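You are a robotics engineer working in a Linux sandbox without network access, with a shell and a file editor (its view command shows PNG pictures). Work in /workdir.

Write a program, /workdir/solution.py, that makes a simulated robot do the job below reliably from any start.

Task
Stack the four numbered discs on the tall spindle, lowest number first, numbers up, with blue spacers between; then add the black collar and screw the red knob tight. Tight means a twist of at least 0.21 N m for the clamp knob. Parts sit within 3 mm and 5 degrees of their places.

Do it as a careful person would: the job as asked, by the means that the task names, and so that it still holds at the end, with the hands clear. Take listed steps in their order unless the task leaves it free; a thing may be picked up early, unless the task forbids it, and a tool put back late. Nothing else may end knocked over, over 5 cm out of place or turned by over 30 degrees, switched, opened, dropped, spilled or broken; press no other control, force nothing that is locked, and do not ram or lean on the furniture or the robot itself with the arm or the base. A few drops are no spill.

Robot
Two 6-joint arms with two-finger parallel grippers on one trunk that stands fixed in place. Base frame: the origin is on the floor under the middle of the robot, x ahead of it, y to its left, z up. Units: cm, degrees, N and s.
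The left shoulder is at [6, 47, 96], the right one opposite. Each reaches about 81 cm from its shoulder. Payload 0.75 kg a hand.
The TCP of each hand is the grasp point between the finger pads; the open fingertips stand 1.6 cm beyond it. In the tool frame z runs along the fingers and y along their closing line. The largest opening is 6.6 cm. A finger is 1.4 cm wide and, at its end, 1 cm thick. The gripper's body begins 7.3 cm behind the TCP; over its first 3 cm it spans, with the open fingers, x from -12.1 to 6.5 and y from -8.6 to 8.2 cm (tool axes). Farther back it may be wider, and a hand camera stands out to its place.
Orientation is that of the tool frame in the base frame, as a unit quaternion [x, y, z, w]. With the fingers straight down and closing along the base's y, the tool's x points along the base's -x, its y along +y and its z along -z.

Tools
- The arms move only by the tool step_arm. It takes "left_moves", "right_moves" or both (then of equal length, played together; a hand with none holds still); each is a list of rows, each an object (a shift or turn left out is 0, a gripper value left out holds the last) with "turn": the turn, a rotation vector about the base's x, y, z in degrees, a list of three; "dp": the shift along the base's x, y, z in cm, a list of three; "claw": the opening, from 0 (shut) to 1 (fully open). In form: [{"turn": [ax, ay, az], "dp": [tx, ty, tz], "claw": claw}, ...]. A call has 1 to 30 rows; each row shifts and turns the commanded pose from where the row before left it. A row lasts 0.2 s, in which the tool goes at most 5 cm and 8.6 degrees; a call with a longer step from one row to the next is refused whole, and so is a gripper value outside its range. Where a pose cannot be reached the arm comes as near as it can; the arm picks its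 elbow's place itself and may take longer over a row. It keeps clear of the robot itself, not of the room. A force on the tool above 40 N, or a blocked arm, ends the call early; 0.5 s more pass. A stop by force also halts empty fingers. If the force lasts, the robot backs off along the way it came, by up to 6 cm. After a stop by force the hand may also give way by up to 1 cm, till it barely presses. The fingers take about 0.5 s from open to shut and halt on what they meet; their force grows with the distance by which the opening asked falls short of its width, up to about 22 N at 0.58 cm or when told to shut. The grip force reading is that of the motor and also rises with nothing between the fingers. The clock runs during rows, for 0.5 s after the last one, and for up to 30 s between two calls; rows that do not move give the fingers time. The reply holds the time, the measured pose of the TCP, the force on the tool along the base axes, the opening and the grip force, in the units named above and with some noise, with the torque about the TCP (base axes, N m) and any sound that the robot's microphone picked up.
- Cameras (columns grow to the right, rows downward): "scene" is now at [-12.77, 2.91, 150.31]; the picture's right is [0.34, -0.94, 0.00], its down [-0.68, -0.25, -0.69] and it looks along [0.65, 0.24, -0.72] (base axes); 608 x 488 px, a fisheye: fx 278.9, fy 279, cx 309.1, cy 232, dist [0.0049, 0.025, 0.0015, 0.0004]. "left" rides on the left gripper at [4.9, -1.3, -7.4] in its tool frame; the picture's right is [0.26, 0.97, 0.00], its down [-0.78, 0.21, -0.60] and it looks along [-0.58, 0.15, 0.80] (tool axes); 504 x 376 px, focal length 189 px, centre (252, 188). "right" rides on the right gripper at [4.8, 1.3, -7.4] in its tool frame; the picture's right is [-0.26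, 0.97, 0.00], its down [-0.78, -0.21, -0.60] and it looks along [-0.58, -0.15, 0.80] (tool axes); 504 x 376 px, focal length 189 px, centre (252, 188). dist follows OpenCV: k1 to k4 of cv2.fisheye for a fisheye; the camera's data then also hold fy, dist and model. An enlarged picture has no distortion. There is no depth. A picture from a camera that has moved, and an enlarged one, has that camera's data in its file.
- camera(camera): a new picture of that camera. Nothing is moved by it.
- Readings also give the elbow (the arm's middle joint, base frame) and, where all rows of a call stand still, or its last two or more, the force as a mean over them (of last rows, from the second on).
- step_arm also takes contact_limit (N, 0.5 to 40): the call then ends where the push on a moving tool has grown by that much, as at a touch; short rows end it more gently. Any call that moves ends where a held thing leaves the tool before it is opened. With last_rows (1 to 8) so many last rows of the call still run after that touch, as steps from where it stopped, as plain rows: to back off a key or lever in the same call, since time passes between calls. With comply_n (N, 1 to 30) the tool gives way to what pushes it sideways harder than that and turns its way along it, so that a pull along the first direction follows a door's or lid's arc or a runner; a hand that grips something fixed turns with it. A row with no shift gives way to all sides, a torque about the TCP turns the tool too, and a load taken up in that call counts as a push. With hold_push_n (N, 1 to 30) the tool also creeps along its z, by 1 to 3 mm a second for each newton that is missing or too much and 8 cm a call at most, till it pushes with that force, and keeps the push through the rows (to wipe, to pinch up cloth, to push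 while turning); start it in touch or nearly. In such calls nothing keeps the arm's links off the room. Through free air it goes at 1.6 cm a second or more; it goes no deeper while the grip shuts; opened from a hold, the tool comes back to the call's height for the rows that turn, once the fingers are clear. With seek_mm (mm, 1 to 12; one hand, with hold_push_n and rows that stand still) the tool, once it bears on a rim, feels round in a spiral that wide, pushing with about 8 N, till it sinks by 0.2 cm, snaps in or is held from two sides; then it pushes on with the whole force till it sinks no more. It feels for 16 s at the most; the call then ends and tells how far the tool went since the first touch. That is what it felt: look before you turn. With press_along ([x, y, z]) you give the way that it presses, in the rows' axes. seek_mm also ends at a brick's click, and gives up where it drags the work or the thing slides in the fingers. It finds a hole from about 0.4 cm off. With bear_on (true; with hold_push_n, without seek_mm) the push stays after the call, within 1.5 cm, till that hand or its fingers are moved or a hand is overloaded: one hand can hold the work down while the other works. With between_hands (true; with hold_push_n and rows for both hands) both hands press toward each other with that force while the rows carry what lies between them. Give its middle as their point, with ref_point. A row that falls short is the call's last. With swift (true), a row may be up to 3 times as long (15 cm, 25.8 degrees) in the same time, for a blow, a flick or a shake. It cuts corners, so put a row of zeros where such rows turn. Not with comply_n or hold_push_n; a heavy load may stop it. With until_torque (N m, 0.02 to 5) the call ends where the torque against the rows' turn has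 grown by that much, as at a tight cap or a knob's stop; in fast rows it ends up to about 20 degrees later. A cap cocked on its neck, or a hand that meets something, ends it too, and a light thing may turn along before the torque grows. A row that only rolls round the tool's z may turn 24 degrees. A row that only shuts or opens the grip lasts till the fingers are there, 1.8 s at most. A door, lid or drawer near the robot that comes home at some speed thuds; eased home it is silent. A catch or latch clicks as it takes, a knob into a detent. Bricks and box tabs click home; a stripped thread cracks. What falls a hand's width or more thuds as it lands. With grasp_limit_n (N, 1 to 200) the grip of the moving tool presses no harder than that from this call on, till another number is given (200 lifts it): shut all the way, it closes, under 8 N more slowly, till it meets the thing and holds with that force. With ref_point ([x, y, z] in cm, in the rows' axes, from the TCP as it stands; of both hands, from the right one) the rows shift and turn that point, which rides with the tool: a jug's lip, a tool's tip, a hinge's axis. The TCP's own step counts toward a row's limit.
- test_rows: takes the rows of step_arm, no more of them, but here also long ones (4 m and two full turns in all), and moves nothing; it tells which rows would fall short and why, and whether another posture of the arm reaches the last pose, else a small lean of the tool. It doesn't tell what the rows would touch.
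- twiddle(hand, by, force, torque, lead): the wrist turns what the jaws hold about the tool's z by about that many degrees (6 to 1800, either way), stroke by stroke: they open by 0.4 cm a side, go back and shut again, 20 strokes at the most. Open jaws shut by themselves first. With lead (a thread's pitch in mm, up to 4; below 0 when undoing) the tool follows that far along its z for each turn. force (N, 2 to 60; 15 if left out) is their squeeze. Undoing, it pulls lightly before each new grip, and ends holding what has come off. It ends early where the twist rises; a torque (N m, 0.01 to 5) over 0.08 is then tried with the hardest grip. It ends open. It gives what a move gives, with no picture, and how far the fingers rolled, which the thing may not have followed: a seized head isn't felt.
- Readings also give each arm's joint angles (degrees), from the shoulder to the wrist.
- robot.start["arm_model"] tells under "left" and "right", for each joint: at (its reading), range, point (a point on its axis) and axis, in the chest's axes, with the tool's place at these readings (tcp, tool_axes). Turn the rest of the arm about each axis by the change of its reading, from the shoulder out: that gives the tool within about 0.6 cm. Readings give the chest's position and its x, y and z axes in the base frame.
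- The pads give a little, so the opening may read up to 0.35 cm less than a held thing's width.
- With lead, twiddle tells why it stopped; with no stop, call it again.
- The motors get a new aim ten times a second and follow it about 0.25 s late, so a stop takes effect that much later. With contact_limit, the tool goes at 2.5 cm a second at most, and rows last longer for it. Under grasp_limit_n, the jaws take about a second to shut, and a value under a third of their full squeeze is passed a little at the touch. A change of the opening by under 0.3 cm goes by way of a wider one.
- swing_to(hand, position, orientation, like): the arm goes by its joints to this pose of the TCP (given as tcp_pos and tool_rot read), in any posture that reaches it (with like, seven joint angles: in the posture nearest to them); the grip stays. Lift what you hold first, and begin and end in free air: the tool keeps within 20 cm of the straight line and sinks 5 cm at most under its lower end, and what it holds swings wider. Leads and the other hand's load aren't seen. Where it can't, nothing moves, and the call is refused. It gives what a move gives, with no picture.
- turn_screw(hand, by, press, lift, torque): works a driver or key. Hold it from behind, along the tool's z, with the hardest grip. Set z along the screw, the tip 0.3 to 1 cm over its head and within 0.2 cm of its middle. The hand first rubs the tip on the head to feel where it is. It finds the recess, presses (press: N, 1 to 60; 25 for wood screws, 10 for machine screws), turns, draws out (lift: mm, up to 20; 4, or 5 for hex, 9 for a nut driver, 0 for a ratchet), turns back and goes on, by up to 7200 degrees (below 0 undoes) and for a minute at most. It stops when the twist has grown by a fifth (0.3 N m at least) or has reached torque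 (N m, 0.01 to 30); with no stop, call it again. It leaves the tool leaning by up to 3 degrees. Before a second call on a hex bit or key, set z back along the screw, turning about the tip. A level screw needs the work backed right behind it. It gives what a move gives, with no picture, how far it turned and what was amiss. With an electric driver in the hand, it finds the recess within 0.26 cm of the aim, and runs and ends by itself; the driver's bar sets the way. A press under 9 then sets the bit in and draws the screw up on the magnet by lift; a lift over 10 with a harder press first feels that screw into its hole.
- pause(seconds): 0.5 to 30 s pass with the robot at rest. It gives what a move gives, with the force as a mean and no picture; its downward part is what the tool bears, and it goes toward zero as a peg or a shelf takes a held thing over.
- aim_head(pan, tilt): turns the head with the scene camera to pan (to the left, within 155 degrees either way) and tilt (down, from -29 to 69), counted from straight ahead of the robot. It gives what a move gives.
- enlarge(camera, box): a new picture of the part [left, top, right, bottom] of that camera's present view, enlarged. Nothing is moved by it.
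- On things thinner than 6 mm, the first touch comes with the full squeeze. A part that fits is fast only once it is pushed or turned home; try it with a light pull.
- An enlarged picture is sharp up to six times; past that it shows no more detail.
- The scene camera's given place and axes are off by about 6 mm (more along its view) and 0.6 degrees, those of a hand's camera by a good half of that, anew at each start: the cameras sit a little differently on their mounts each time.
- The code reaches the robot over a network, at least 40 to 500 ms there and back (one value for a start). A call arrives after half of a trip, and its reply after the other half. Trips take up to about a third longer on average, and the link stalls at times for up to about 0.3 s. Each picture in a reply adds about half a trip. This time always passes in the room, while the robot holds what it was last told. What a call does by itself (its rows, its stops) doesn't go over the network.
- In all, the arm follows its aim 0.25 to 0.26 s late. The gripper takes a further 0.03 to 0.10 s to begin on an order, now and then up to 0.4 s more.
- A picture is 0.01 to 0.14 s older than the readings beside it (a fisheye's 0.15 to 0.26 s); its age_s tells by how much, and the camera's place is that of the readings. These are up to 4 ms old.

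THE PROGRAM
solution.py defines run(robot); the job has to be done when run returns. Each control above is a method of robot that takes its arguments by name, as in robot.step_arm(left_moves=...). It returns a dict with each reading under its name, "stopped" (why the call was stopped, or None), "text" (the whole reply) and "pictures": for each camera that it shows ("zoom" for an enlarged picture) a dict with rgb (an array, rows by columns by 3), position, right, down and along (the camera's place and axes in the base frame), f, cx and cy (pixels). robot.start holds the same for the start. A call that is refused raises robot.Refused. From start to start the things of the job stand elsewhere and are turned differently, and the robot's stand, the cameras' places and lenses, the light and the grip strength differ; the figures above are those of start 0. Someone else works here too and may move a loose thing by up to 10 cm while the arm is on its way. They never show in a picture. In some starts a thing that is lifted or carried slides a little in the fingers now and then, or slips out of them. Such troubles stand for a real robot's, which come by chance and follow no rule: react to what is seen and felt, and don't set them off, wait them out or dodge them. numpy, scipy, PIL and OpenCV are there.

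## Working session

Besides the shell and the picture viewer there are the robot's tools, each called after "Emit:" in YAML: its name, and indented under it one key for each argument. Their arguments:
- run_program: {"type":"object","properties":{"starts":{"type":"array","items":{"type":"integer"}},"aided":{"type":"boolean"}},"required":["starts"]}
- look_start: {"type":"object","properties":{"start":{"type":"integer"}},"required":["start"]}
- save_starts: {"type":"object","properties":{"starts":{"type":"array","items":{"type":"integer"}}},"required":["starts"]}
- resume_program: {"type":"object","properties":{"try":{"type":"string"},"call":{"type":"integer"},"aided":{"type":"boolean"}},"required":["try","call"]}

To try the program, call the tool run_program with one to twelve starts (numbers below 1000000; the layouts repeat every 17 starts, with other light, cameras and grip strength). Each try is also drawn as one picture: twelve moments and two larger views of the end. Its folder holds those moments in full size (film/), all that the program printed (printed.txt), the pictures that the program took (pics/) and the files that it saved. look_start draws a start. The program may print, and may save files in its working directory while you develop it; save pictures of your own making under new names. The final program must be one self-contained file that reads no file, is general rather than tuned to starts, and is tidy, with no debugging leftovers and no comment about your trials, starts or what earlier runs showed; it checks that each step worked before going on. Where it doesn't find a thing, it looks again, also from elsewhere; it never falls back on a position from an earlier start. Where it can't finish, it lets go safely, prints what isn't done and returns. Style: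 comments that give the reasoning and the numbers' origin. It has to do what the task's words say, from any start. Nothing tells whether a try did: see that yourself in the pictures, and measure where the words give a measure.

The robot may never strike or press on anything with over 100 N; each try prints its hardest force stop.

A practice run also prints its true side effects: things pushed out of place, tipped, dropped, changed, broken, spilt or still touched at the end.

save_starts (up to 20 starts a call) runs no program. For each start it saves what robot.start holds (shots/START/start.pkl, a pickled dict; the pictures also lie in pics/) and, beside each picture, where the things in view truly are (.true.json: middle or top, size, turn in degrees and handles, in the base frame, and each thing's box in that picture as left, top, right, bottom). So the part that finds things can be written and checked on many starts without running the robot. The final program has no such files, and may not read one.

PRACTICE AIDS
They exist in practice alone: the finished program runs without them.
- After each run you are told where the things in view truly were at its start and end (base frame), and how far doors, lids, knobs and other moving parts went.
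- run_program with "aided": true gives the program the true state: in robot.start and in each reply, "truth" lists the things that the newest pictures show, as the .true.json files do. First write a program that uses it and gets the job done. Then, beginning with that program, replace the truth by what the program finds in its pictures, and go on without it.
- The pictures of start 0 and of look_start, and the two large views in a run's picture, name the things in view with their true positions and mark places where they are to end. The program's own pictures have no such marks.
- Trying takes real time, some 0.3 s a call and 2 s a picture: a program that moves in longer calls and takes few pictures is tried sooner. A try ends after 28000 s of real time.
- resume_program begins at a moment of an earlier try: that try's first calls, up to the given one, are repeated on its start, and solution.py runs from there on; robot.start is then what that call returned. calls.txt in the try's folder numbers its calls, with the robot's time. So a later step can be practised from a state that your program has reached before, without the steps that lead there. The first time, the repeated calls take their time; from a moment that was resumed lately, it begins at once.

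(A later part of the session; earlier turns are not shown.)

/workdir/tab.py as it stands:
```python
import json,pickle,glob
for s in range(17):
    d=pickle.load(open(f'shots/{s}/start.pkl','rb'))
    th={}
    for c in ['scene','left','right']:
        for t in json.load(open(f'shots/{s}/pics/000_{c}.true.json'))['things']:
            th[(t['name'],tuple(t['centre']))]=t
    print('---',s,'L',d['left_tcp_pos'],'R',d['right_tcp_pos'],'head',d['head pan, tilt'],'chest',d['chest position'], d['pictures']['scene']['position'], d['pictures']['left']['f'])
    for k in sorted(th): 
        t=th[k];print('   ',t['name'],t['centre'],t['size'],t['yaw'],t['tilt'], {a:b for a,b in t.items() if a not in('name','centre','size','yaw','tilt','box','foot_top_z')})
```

```bash
cd /workdir; ls -R runs/003_start0 | head -50; cat runs/003_start0/calls.txt; head -c 3500 runs/003_start0/printed.txt
```

```text
runs/003_start0:
calls.txt
film
film.png
pics
printed.txt
solution.py

runs/003_start0/film:
00_0s.png
01_0s.png
02_0s.png
03_4s.png
04_4s.png
05_4s.png
06_4s.png
07_4s.png
08_4s.png
09_5s.png
10_5s.png
11_5s.png

runs/003_start0/pics:
000_left.json
000_left.png
000_right.json
000_right.png
000_scene.json
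000_scene.png
003_scene.json
003_scene.png
004_zoom.json
004_zoom.png
005_zoom.json
005_zoom.png
006_zoom.json
006_zoom.png
007_zoom.json
007_zoom.png
1 2.6 s step_arm
2 3.9 s aim_head
3 4.0 s camera
4 4.1 s enlarge
5 4.2 s enlarge
6 4.3 s enlarge
7 4.5 s enlarge
['stopped', 'text', 'time_s', 'left_tcp_pos', 'left_tool_rot', 'left_contact_force', 'left_moment', 'left_width', 'left_gripper_force', 'left_joint angles', 'left_elbow', 'right_tcp_pos', 'right_tool_rot', 'right_contact_force', 'right_moment', 'right_width', 'right_gripper_force', 'right_joint angles', 'right_elbow', 'chest position', 'chest axes', 'head pan, tilt', 'truth', 'pictures', 'arm_model']
[{'name': 'numbered disc', 'centre': [51.8, 13.3, 85.8], 'size': [10.5, 10.5, 0.6], 'yaw': -90.0, 'tilt': 90, 'foot_top_z': [80.3, 91.2]}, {'name': 'spacer', 'centre': [49.9, -6.2, 80.9], 'size': [3.2, 3.2, 1.8], 'yaw': -114.0, 'tilt': 0, 'foot_top_z': [80.0, 81.8]}, {'name': 'numbered disc', 'centre': [39.8, 26.8, 85.8], 'size': [10.5, 10.5, 0.6], 'yaw': -90.0, 'tilt': 90, 'foot_top_z': [80.3, 91.2]}, {'name': 'spacer', 'centre': [50.5, -12.6, 80.9], 'size': [3.2, 3.2, 1.8], 'yaw': 120.0, 'tilt': 0, 'foot_top_z': [80.0, 81.8]}, {'name': 'numbered disc', 'centre': [39.8, 13.3, 85.8], 'size': [10.5, 10.5, 0.6], 'yaw': -90.0, 'tilt': 90, 'foot_top_z': [80.3, 91.2]}, {'name': 'spacer', 'centre': [40.4, -24.7, 80.9], 'size': [3.2, 3.2, 1.8], 'yaw': 47.0, 'tilt': 0, 'foot_top_z': [80.0, 81.8]}, {'name': 'numbered disc', 'centre': [51.8, 26.8, 85.8], 'size': [10.5, 10.5, 0.6], 'yaw': -90.0, 'tilt': 90, 'foot_top_z': [80.3, 91.2]}, {'name': 'clamp knob', 'centre': [50.2, -23.0, 81.0], 'size': [3.2, 3.2, 2.1], 'yaw': 146.0, 'tilt': 0, 'foot_top_z': [80.0, 82.1]}]
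time_s: 2.6
left_tcp_pos: [27.13, 52.53, 121.35]
left_tool_rot: [0.002, 1.0, -0.004, -0.001]
left_contact_force: [-7.0, -1.8, -11.8]
left_moment: [0.09, -0.22, 0.06]
left_width: 6.59
left_gripper_force: 0.0
left_joint angles: [-14.9, -18.8, 0.0, 78.8, 0.4, 120.3, -15.0]
left_elbow: [2.21, 45.6, 126.11]
right_tcp_pos: [28.47, -37.15, 120.81]
right_tool_rot: [-0.001, 1.0, -0.002, -0.012]
right_contact_force: [0.7, 0.2, -7.4]
right_moment: [0.08, -0.28, -0.05]
right_width: 6.59
right_gripper_force: 0.1
right_joint angles: [23.3, -13.9, 0.0, 75.6, 0.4, 119.7, 23.4]
right_elbow: [4.57, -47.78, 126.36]
left joints allow a turn about the tool's z of: [160.0, -190.0]
right joints allow a turn about the tool's z of: [150.0, -190.0]
chest position: [0.0, 0.0, 96.0]
chest axes: [[1.0, 0.0, 0.0], [0.0, 1.0, 0.0], [0.0, 0.0, 1.0]]
head pan, tilt: [20.1, 46.2]
dict_keys(['stopped', 'text', 'time_s', 'left_tcp_pos', 'left_tool_rot', 'left_contact_force', 'left_moment', 'left_width', 'left_gripper_force', 'left_joint angles', 'left_elbow', 'right_tcp_pos', 'right_tool_rot', 'right_contact_force', 'right_moment', 'right_width', 'right_gripper_force', 'right_joint angles', 'right_elbow', "left joints allow a turn about the tool's z of", "right joints allow a turn about the tool's z of", 'chest position', 'chest axes', 'head pan, tilt', 'truth', 'pictures']) dict_keys([])
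time_s: 3.9
left_tcp_pos: [27.13, 52.71, 121.36]
left_tool_rot: [0.0, 1.0, -0.003, -0.001]
left_contact_force: [-7.0, -3.4, -10.7]
left_moment: [0.12, -0.2, 0.07]
left_width: 6.59
left_gripper_force: 0.0
left_joint angles: [-15.4, -18.7, 0.0, 78.7, 0.4, 120.3, -15.3]
left_elbow: [2.29, 45.86, 126.28]
right_tcp_pos: [28.5, -37.3, 120.89]
right_tool_rot: [0.001, 1.0, -0.002, -0.011]
right_contact_force: [1.0, 1.7, -6.3]
right_moment: [0.02, -0.27, -0.06]
right_width: 6.59
right_gripper_force: 0.0
right_joint angles: [23.0, -13.9, 0.0, 75.4, 0.4, 119.8, 23.2]
right_elbow: [4.57, -47.78, 126.36]
chest position: [0.0, 0.0, 96.0]
chest axes: [[1.
```

View /workdir/runs/003_start0/film.png

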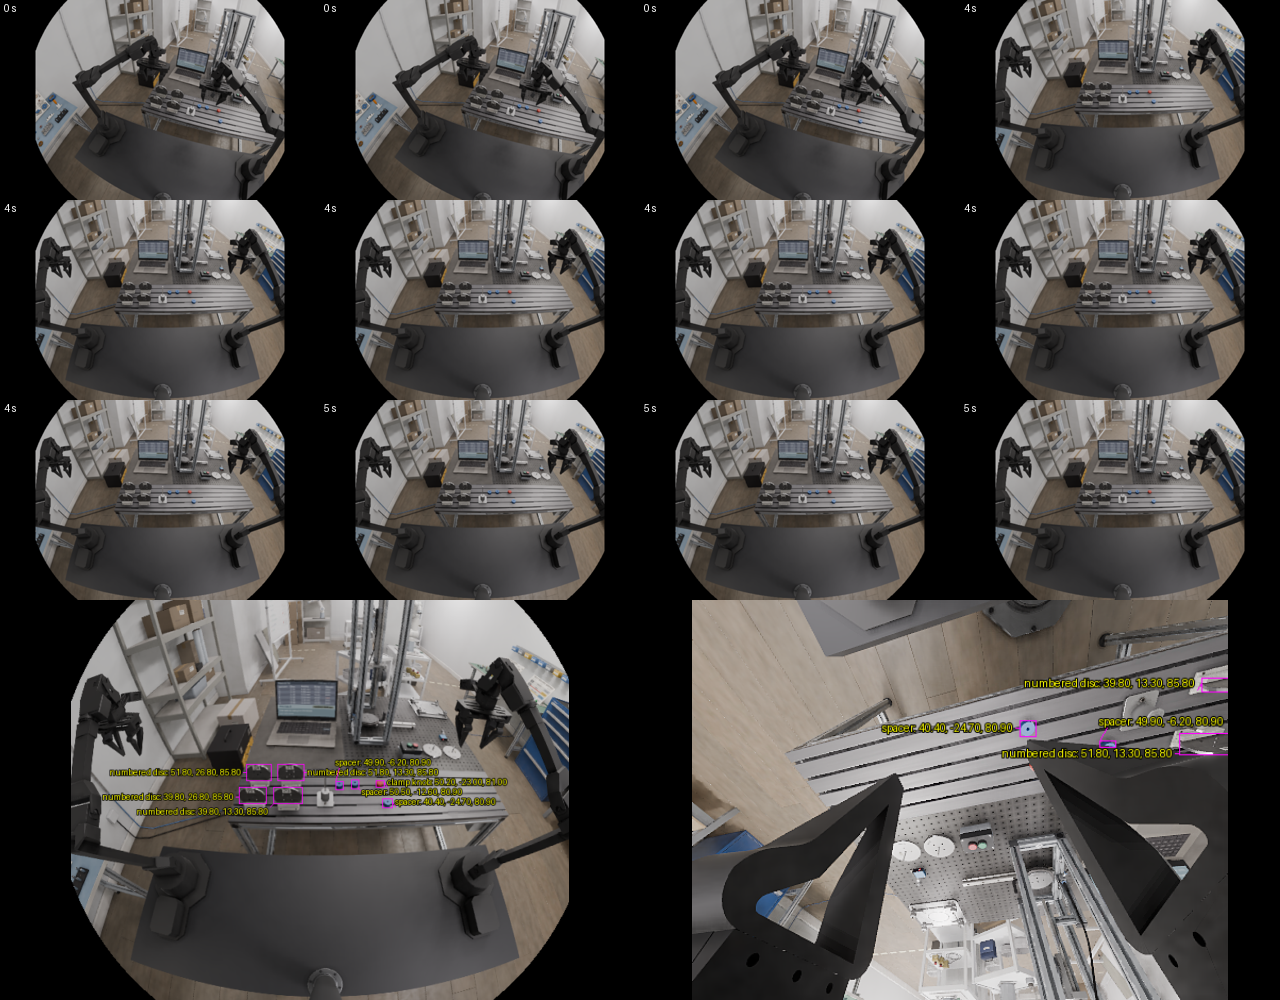

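```bash
cd /workdir; cat > mont.py <<'E'
import sys,cv2,numpy as np
def mont(files,out,cols=2,scale=1.0,label=True):
    ims=[]
    for f in files:
        im=cv2.imread(f) if isinstance(f,str) else f.copy()
        if scale!=1: im=cv2.resize(im,None,fx=scale,fy=scale,interpolation=cv2.INTER_CUBIC if scale>1 else cv2.INTER_AREA)
        if label and isinstance(f,str): cv2.putText(im,'/'.join(f.split('/')[-3::2])[:-4],(4,14),0,0.45,(0,255,255),1)
        ims.append(im)
    h=max(i.shape[0] for i in ims); w=max(i.shape[1] for i in ims)
    rows=(len(ims)+cols-1)//cols
    M=np.zeros((rows*h,cols*w,3),np.uint8)
    for k,im in enumerate(ims):
        M[k//cols*h:k//cols*h+im.shape[0],k%cols*w:k%cols*w+im.shape[1]]=im
    cv2.imwrite(out,M)
if __name__=='__main__':
    mont(sys.argv[3:],'pics/m.png',int(sys.argv[1]),float(sys.argv[2]))
E
python3 mont.py 2 1 runs/003_start0/pics/00[4-7]_zoom.png
```

```text
(no output)
```

View /workdir/pics/m.png

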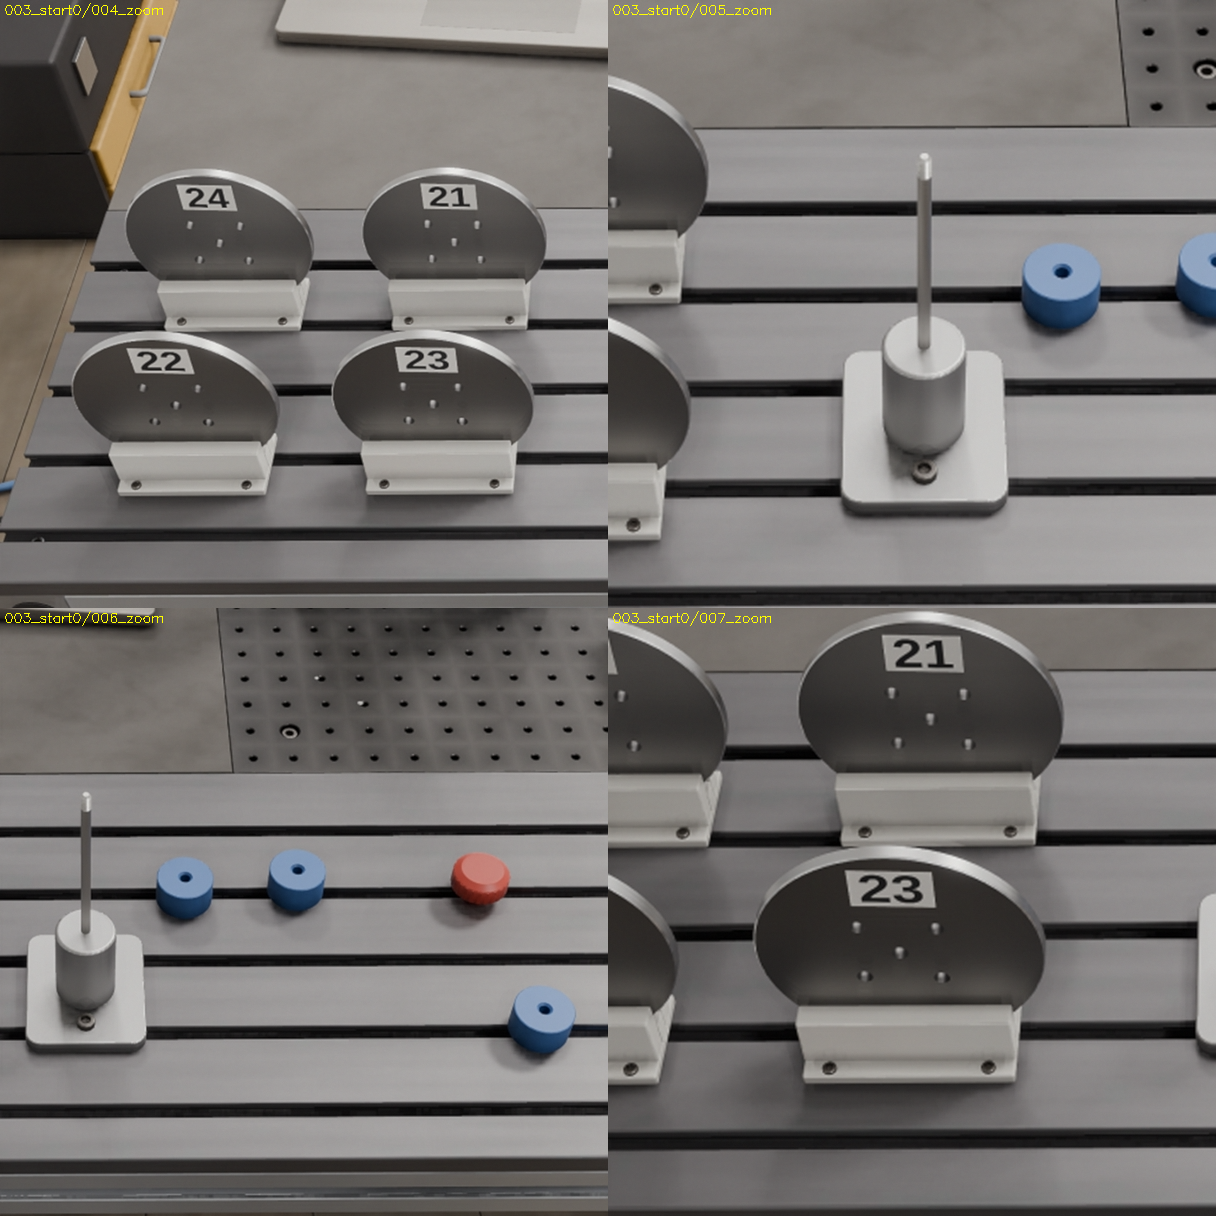

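```bash
cd /workdir
cat > solution.py <<'E'
import numpy as np, cv2, pickle
from scipy.spatial.transform import Rotation as Rot
def proj(p,X):
    d=np.array(X)-p['position']; c=np.array([d@p['right'],d@p['down'],d@p['along']])
    if 'dist' not in p: return np.array([p['cx']+p['f']*c[0]/c[2],p['cy']+p['f']*c[1]/c[2]])
    r=np.hypot(c[0],c[1]); th=np.arctan2(r,c[2]); k=p['dist']
    td=th*(1+k[0]*th**2+k[1]*th**4+k[2]*th**6+k[3]*th**8)
    return np.array([p['cx']+p['f']*td*c[0]/r,p['cy']+p['fy']*td*c[1]/r])
def frame(z,y):
    z=np.array(z,float);z/=np.linalg.norm(z);y=np.array(y,float);y-=z*(y@z);y/=np.linalg.norm(y)
    return Rot.from_matrix(np.c_[np.cross(y,z),y,z])
def run(robot):
    def zoom(cam,X,h):
        p=robot.camera(camera=cam)['pictures'][cam]
        u=proj(p,X)
        return robot.enlarge(camera=cam,box=[int(u[0]-h),int(u[1]-h),int(u[0]+h),int(u[1]+h)])
    def sw(h,p,R):
        try:
            r=robot.swing_to(hand=h,position=list(p),orientation=list(R.as_quat())); print(r['text'])
        except robot.Refused as e: print('REF',e)
    r=robot.step_arm(right_moves=[{'dp':[0,-3,1]}]*10)
    robot.aim_head(pan=0,tilt=40)
    sw('left',[35,0,112],frame([0.3,-1,0],[0,0,1]))
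    zoom('scene',[35,10,112],70)
    robot.camera(camera='right')
    robot.step_arm(left_moves=[{'claw':0.1}])
    zoom('scene',[35,10,112],70)
    sw('left',[35,0,112],frame([0.3,-1,0],[1,0.3,0]))
    zoom('scene',[35,10,112],70)
    robot.step_arm(left_moves=[{'claw':1}])
    zoom('scene',[35,10,112],70)
    sw('left',[46,20,108],frame([0,0,-1],[1,0,0]))
    zoom('scene',[46,20,115],70)
    robot.camera(camera='left')
    sw('left',[46,20,108],frame([0,0,-1],[-1,0,0]))
    zoom('scene',[46,20,115],70)
    robot.camera(camera='left')
E
```

```text
(no output)
```

Emit:
run_program:
  starts: [0]
  aided: true

```text
start 0: the program ran to its end; ended at 20 s after 23 calls; force stops 0; side effects: none; picture: runs/004_start0/film.png
truly, at the start (base frame, cm): numbered disc middle [51.8, 13.3, 85.8], turned -90.0 degrees; spacer middle [49.9, -6.2, 80.9], turned -114.0 degrees; numbered disc middle [39.8, 26.8, 85.8], turned -90.0 degrees; spacer middle [50.5, -12.6, 80.9], turned 120.0 degrees; numbered disc middle [39.8, 13.3, 85.8], turned -90.0 degrees; spacer middle [40.4, -24.7, 80.9], turned 47.0 degrees; numbered disc middle [51.8, 26.8, 85.8], turned -90.0 degrees; clamp knob middle [50.2, -23.0, 81.0], turned 146.0 degrees
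truly, at the end (base frame, cm): numbered disc middle [51.8, 13.3, 85.8], turned -90.0 degrees; spacer middle [49.9, -6.2, 80.9], turned -114.0 degrees; numbered disc middle [39.8, 26.8, 85.8], turned -90.0 degrees; spacer middle [50.5, -12.6, 80.9], turned 120.0 degrees; numbered disc middle [39.8, 13.3, 85.8], turned -90.0 degrees; spacer middle [40.4, -24.7, 80.9], turned 47.0 degrees; numbered disc middle [51.8, 26.8, 85.8], turned -90.0 degrees; clamp collar middle [58.5, 14.5, 80.6], turned -54.0 degrees; clamp knob middle [50.2, -23.0, 81.0], turned 146.0 degrees
_force: [1.9, 1.3, -2.7]
right_moment: [0.05, -0.24, -0.08]
right_width: 6.59
right_gripper_force: 0.1
right_joint angles: [23.2, -13.9, 0.0, 75.2, 0.5, 119.9, 23.5]
right_elbow: [4.61, -47.64, 126.78]
chest position: [0.0, 0.0, 96.0]
chest axes: [[1.0, 0.0, 0.0], [0.0, 1.0, 0.0], [0.0, 0.0, 1.0]]
head pan, tilt: [-0.1, 40.1]
time_s: 11.1
left_tcp_pos: [35.14, 0.03, 111.6]
left_tool_rot: [0.424, 0.568, -0.416, 0.569]
left_contact_force: [1.6, -1.4, 4.3]
left_moment: [0.24, -0.04, 0.1]
left_width: 0.71
left_gripper_force: 0.0
left_joint angles: [50.1, 6.8, 0.0, 109.7, -43.8, -34.0, 37.6]
left_elbow: [12.14, 39.83, 125.0]
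right_tcp_pos: [28.41, -37.26, 121.05]
right_tool_rot: [0.001, 1.0, 0.0, -0.01]
right_contact_force: [2.9, 1.5, -1.2]
right_moment: [0.02, -0.14, -0.05]
right_width: 6.59
right_gripper_force: 0.1
right_joint angles: [23.2, -14.0, 0.0, 75.1, 0.5, 119.9, 23.5]
right_elbow: [4.96, -47.67, 126.48]
chest position: [0.0, 0.0, 96.0]
chest axes: [[1.0, 0.0, 0.0], [0.0, 1.0, 0.0], [0.0, 0.0, 1.0]]
head pan, tilt: [-0.1, 40.1]
time_s: 16.3
left_tcp_pos: [45.92, 19.95, 107.22]
left_tool_rot: [0.707, 0.708, 0.001, -0.007]
left_contact_force: [-13.2, 8.8, -8.3]
left_moment: [-0.07, -0.22, 0.06]
left_width: 6.59
left_gripper_force: 0.1
left_joint angles: [34.2, 28.4, 0.0, 46.7, -0.3, 105.7, -55.8]
left_elbow: [21.94, 35.93, 119.2]
right_tcp_pos: [28.39, -37.28, 121.12]
right_tool_rot: [0.001, 1.0, 0.0, -0.009]
right_contact_force: [3.4, 1.7, 1.1]
right_moment: [-0.01, -0.09, -0.05]
right_width: 6.59
right_gripper_force: 0.1
right_joint angles: [23.1, -14.1, 0.0, 75.1, 0.5, 119.9, 23.5]
right_elbow: [4.96, -47.67, 126.48]
chest position: [0.0, 0.0, 96.0]
chest axes: [[1.0, 0.0, 0.0], [0.0, 1.0, 0.0], [0.0, 0.0, 1.0]]
head pan, tilt: [-0.1, 40.1]
time_s: 19.7
left_tcp_pos: [45.95, 19.86, 107.33]
left_tool_rot: [-0.705, 0.71, 0.009, -0.002]
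left_contact_force: [-4.5, 3.5, -1.0]
left_moment: [0.08, 0.18, 0.0]
left_width: 6.59
left_gripper_force: 0.1
left_joint angles: [34.1, 28.9, 0.0, 45.8, 0.2, 106.3, 123.7]
left_elbow: [22.53, 35.98, 119.37]
right_tcp_pos: [28.37, -37.29, 121.15]
right_tool_rot: [0.001, 1.0, 0.001, -0.008]
right_contact_force: [2.4, 2.0, 0.0]
right_moment: [0.0, -0.1, -0.05]
right_width: 6.59
right_gripper_force: 0.1
right_joint angles: [23.1, -14.1, 0.0, 75.0, 0.5, 119.9, 23.5]
right_elbow: [4.96, -47.67, 126.48]
chest position: [0.0, 0.0, 96.0]
chest axes: [[1.0, 0.0, 0.0], [0.0, 1.0, 0.0], [0.0, 0.0, 1.0]]
head pan, tilt: [-0.1, 40.1]
```

```bash
cd /workdir; ls runs/004_start0/pics/*.png; python3 mont.py 3 0.9 runs/004_start0/pics/*_zoom.png
```

```text
runs/004_start0/pics/000_left.png
runs/004_start0/pics/000_right.png
runs/004_start0/pics/000_scene.png
runs/004_start0/pics/005_scene.png
runs/004_start0/pics/006_zoom.png
runs/004_start0/pics/007_right.png
runs/004_start0/pics/009_scene.png
runs/004_start0/pics/010_zoom.png
runs/004_start0/pics/012_scene.png
runs/004_start0/pics/013_zoom.png
runs/004_start0/pics/015_scene.png
runs/004_start0/pics/016_zoom.png
runs/004_start0/pics/018_scene.png
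runs/004_start0/pics/019_zoom.png
runs/004_start0/pics/020_left.png
runs/004_start0/pics/022_scene.png
runs/004_start0/pics/023_zoom.png
runs/004_start0/pics/024_left.png
```

View /workdir/pics/m.png

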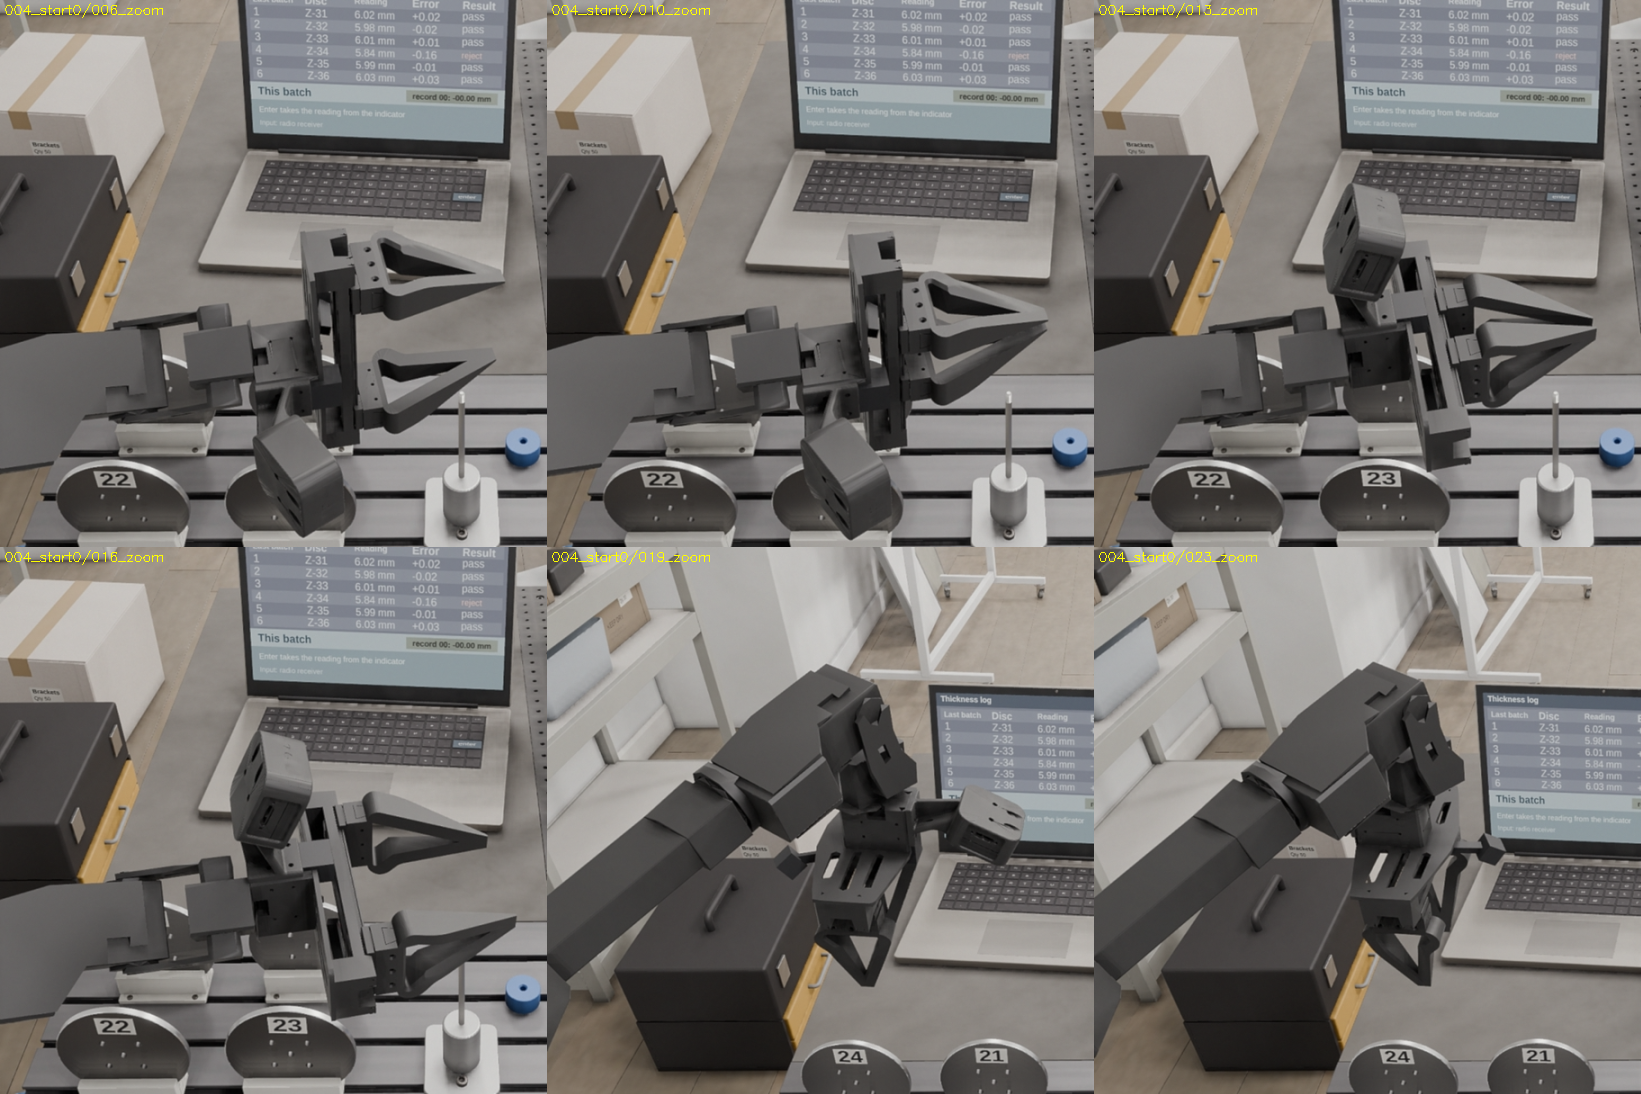

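```bash
cd /workdir; python3 mont.py 2 1.5 runs/004_start0/pics/02[04]_left.png runs/004_start0/pics/007_right.png
```

```text
(no output)
```

View /workdir/pics/m.png

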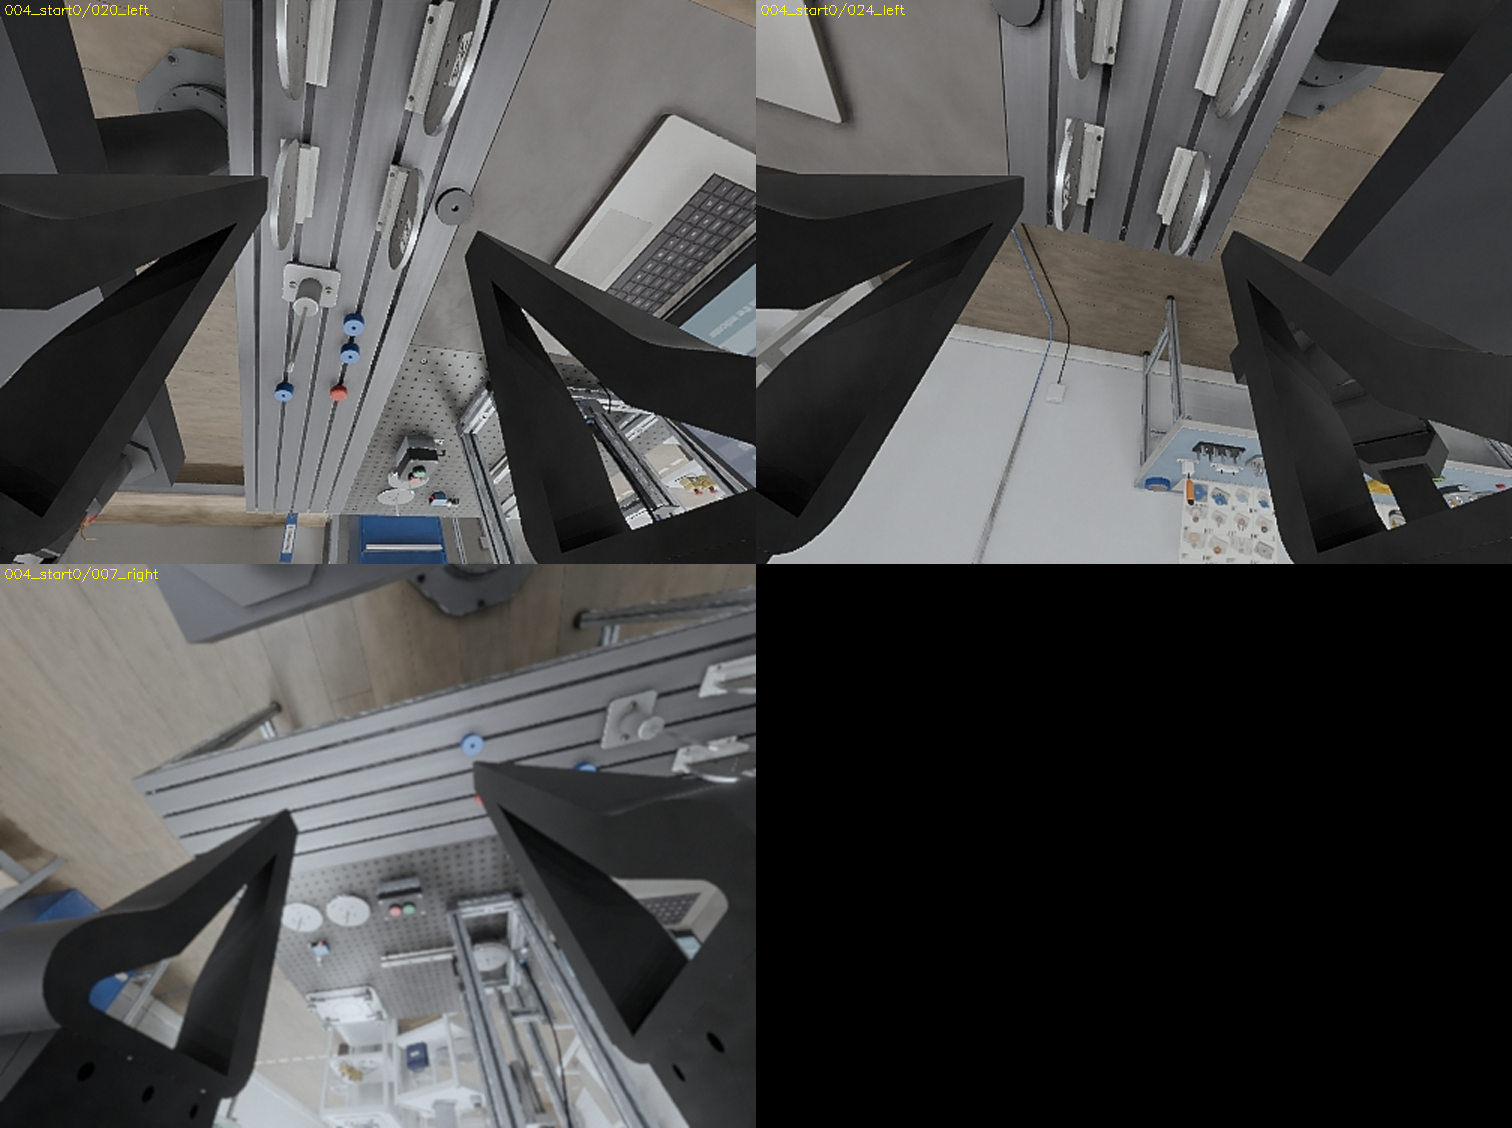

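```bash
cd /workdir; cat > dev.py <<'E'
import json,cv2,numpy as np
def load(f):
    f=f[:-4] if f.endswith('.png') else f
    p=json.load(open(f+'.json'))
    for k in ('position','right','down','along','dist'):
        if k in p: p[k]=np.array(p[k],float)
    p['rgb']=cv2.imread(f+'.png')[:,:,::-1].copy()
    return p
def proj(p,X):
    d=np.array(X)-p['position']; c=np.array([d@p['right'],d@p['down'],d@p['along']])
    return np.array([p['cx']+p['f']*c[0]/c[2],p['cy']+p['f']*c[1]/c[2]])
def ray(p,u,v):
    d=p['right']*(u-p['cx'])/p['f']+p['down']*(v-p['cy'])/p['f']+p['along']; return d/np.linalg.norm(d)
def hit(p,u,v,ax,val):
    d=ray(p,u,v); return p['position']+d*(val-p['position'][ax])/d[ax]
def crop(p,box,s):
    im=p['rgb'][box[1]:box[3],box[0]:box[2],::-1]
    return cv2.resize(im,None,fx=s,fy=s,interpolation=cv2.INTER_CUBIC)
E
python3 -c "
from dev import *
np.set_printoptions(precision=2,suppress=True)
p=load('runs/003_start0/pics/007_zoom')
print('disc23 centre',hit(p,291.5,345,0,39.5),'disc21',hit(p,322,111,0,51.5))
for u,v in ((248,320),(327,320),(256,369),(334,369)): print(hit(p,u,v,0,39.5))
print('label',hit(p,238,263,0,39.5),hit(p,329,300,0,39.5))
print('rack foot',hit(p,195,474,2,80),hit(p,408,474,2,80))
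p=load('runs/003_start0/pics/005_zoom')
print('spacer top',hit(p,454,271,2,81.8))
print('plate',hit(p,234,505,2,80),hit(p,400,505,2,80),hit(p,316,513,2,80),hit(p,316,502,2,80.6),hit(p,316,351,2,80.6))
x=(hit(p,316,502,2,80.6)[0]+hit(p,316,351,2,80.6)[0])/2
print(x,'rod base',hit(p,316,345,0,x),'tip',hit(p,316,157,0,x),hit(p,316,178,0,x),'post',hit(p,274,347,0,x),hit(p,358,347,0,x))
cv2.imwrite('pics/m.png',np.hstack([crop(p,(280,140,350,210),8),crop(p,(420,235,490,305),8),crop(load('runs/003_start0/pics/007_zoom'),(257,310,327,380),8)]))
"
```

```text
disc23 centre [39.5  13.7  83.39] disc21 [51.5  13.71 83.47]
[39.5  15.11 84.88]
[39.5  12.21 84.88]
[39.5  15.22 81.93]
[39.5  12.28 81.93]
label [39.5  15.02 88.12] [39.5  12.01 86.04]
rack foot [36.04 17.37 80.  ] [36.04  9.41 80.  ]
spacer top [47.88 -5.98 81.8 ]
plate [37.64  2.68 80.  ] [37.64 -3.6  80.  ] [37.27 -0.42 80.  ] [37.35 -0.42 80.6 ] [44.71 -0.44 80.6 ]
41.02893453343805 rod base [41.03 -0.41 85.39] tip [41.03 -0.38 95.26] [41.03 -0.38 94.25] post [41.03  1.14 85.27] [41.03 -1.97 85.27]
```

View /workdir/pics/m.png

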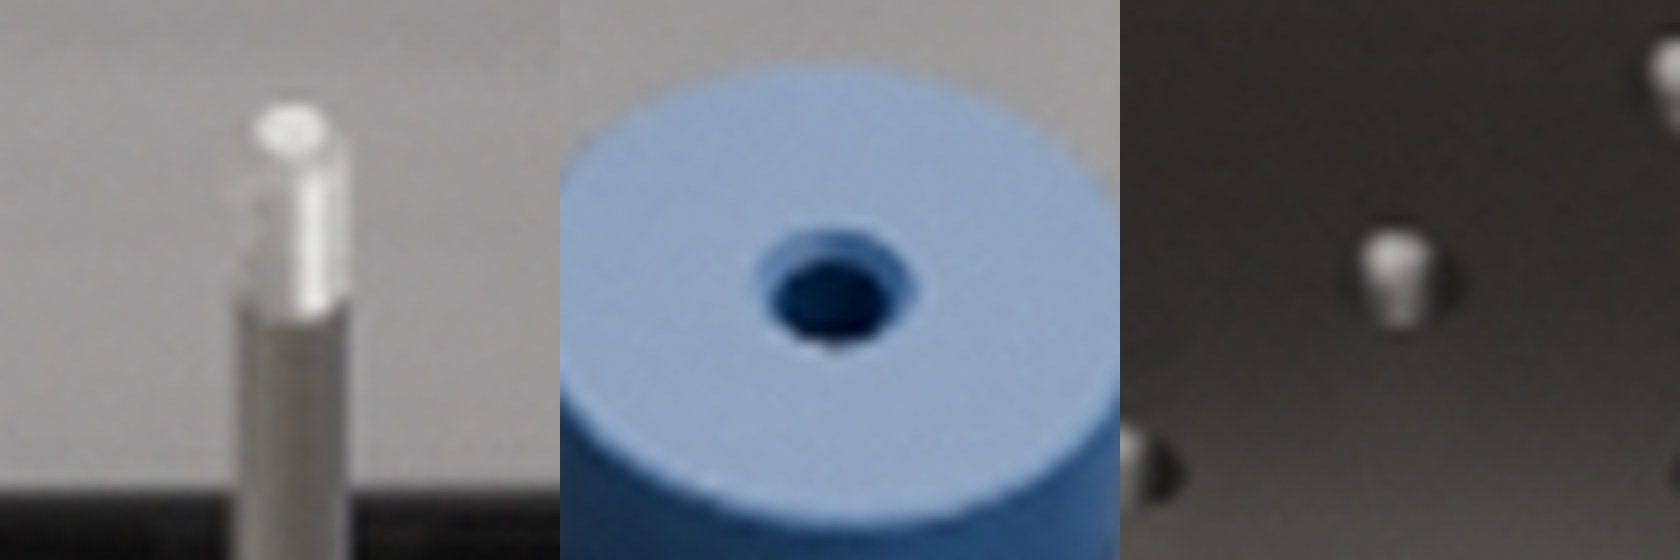

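```bash
cd /workdir; cat > cal0.py <<'E'
from dev import *
from scipy.optimize import least_squares
from scipy.spatial.transform import Rotation as Rot
np.set_printoptions(precision=2,suppress=True)
P={k:load(f'runs/003_start0/pics/00{k}_zoom') for k in (4,5,6,7)}
obs=[(7,291.7,345.5,[39.5,13.3,85.8]),(7,322,111.5,[51.5,13.3,85.8]),(4,176,405.5,[39.5,26.8,85.8]),(4,220,243,[51.5,26.8,85.8]),
(5,454.5,271,[49.9,-6.2,81.8]),(6,297.5,262,[50.5,-12.6,81.8]),(6,545,401,[40.4,-24.7,81.8])]
def adj(p,x):
    q=dict(p);R=Rot.from_rotvec(np.radians(x[:3]))
    for k in('right','down','along'):q[k]=R.apply(p[k])
    q['position']=p['position']+x[3:6];return q
def res(x): return np.r_[np.concatenate([proj(adj(P[k],x),X)-[u,v] for k,u,v,X in obs]),x[:3]/1.0,x[3:]/1.0]
s=least_squares(res,np.zeros(6));print(s.x,s.fun)
Q={k:adj(p,s.x) for k,p in P.items()}
p=Q[7]
for u,v in ((248,320),(327,320),(256,369),(334,369)): print(hit(p,u,v,0,39.5))
print('label',hit(p,238,263,0,39.5),hit(p,329,300,0,39.5))
print('rack foot',hit(p,195,474,2,80),hit(p,408,474,2,80),'top',hit(p,188,398,0,39.4),hit(p,412,398,0,39.4))
p=Q[5]
print('plate',hit(p,234,495,2,80.6),hit(p,400,495,2,80.6),hit(p,316,513,2,80),hit(p,316,502,2,80.6),hit(p,316,351,2,80.6))
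x=43
print(x,'rod base',hit(p,316,345,0,x),'tip',hit(p,316.5,156,0,x),hit(p,316,176,0,x),'post',hit(p,274,347,0,x),hit(p,358,347,0,x))
p=Q[6]
g=p['rgb'].mean(2)[:,400:420].mean(1)
d=np.gradient(g)
for v in range(1,607):
    if abs(d[v])>5 and abs(d[v])>=abs(d[v-1]) and abs(d[v])>abs(d[v+1]): print(v,round(d[v]),hit(p,410,v,2,80))
E
python3 cal0.py
```

```text
[ 0.3  -0.75 -0.15  0.21 -0.31  0.3 ] [-0.03  0.05  0.78 -0.35 -0.17  0.05 -0.41  0.14 -0.37  0.75  0.16 -0.82
 -0.1  -0.01  0.3  -0.75 -0.15  0.21 -0.31  0.3 ]
[39.5  14.69 87.27]
[39.5  11.85 87.25]
[39.5  14.79 84.44]
[39.5  11.92 84.41]
label [39.5  14.59 90.4 ] [39.5  11.65 88.37]
rack foot [37.95 17.55 80.  ] [37.9   9.47 80.  ] top [39.4  17.55 82.84] [39.4   9.18 82.77]
plate [39.53  2.62 80.6 ] [39.49 -3.71 80.6 ] [39.1  -0.51 80.  ] [39.18 -0.51 80.6 ] [46.72 -0.55 80.6 ]
43 rod base [43.   -0.54 85.32] tip [43.   -0.57 95.28] [43.   -0.55 94.31] post [43.    1.04 85.22] [43.   -2.12 85.19]
94 -12 [ 66.64 -21.42  80.  ]
98 12 [ 66.26 -21.37  80.  ]
120 -15 [ 64.19 -21.09  80.  ]
124 13 [ 63.82 -21.04  80.  ]
147 -12 [ 61.73 -20.75  80.  ]
152 12 [ 61.28 -20.69  80.  ]
162 -9 [ 60.39 -20.57  80.  ]
164 27 [ 60.22 -20.55  80.  ]
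217 -50 [ 55.69 -19.94  80.  ]
227 50 [ 54.86 -19.82  80.  ]
279 -48 [ 50.72 -19.26  80.  ]
283 -5 [ 50.41 -19.22  80.  ]
290 55 [ 49.87 -19.15  80.  ]
346 -49 [ 45.7  -18.58  80.  ]
350 -7 [ 45.41 -18.55  80.  ]
352 9 [ 45.27 -18.53  80.  ]
357 59 [ 44.91 -18.48  80.  ]
417 -47 [ 40.75 -17.91  80.  ]
421 -6 [ 40.49 -17.88  80.  ]
430 52 [ 39.89 -17.8   80.  ]
494 -46 [ 35.77 -17.24  80.  ]
498 -9 [ 35.52 -17.21  80.  ]
508 66 [ 34.91 -17.12  80.  ]
549 -28 [ 32.43 -16.79  80.  ]
563 30 [ 31.61 -16.68  80.  ]
566 -10 [ 31.44 -16.65  80.  ]
578 -18 [ 30.74 -16.56  80.  ]
584 10 [ 30.4  -16.51  80.  ]
586 -12 [ 30.28 -16.5   80.  ]
589 31 [ 30.11 -16.47  80.  ]
591 -18 [ 30.   -16.46  80.  ]
603 -13 [ 29.32 -16.37  80.  ]
```

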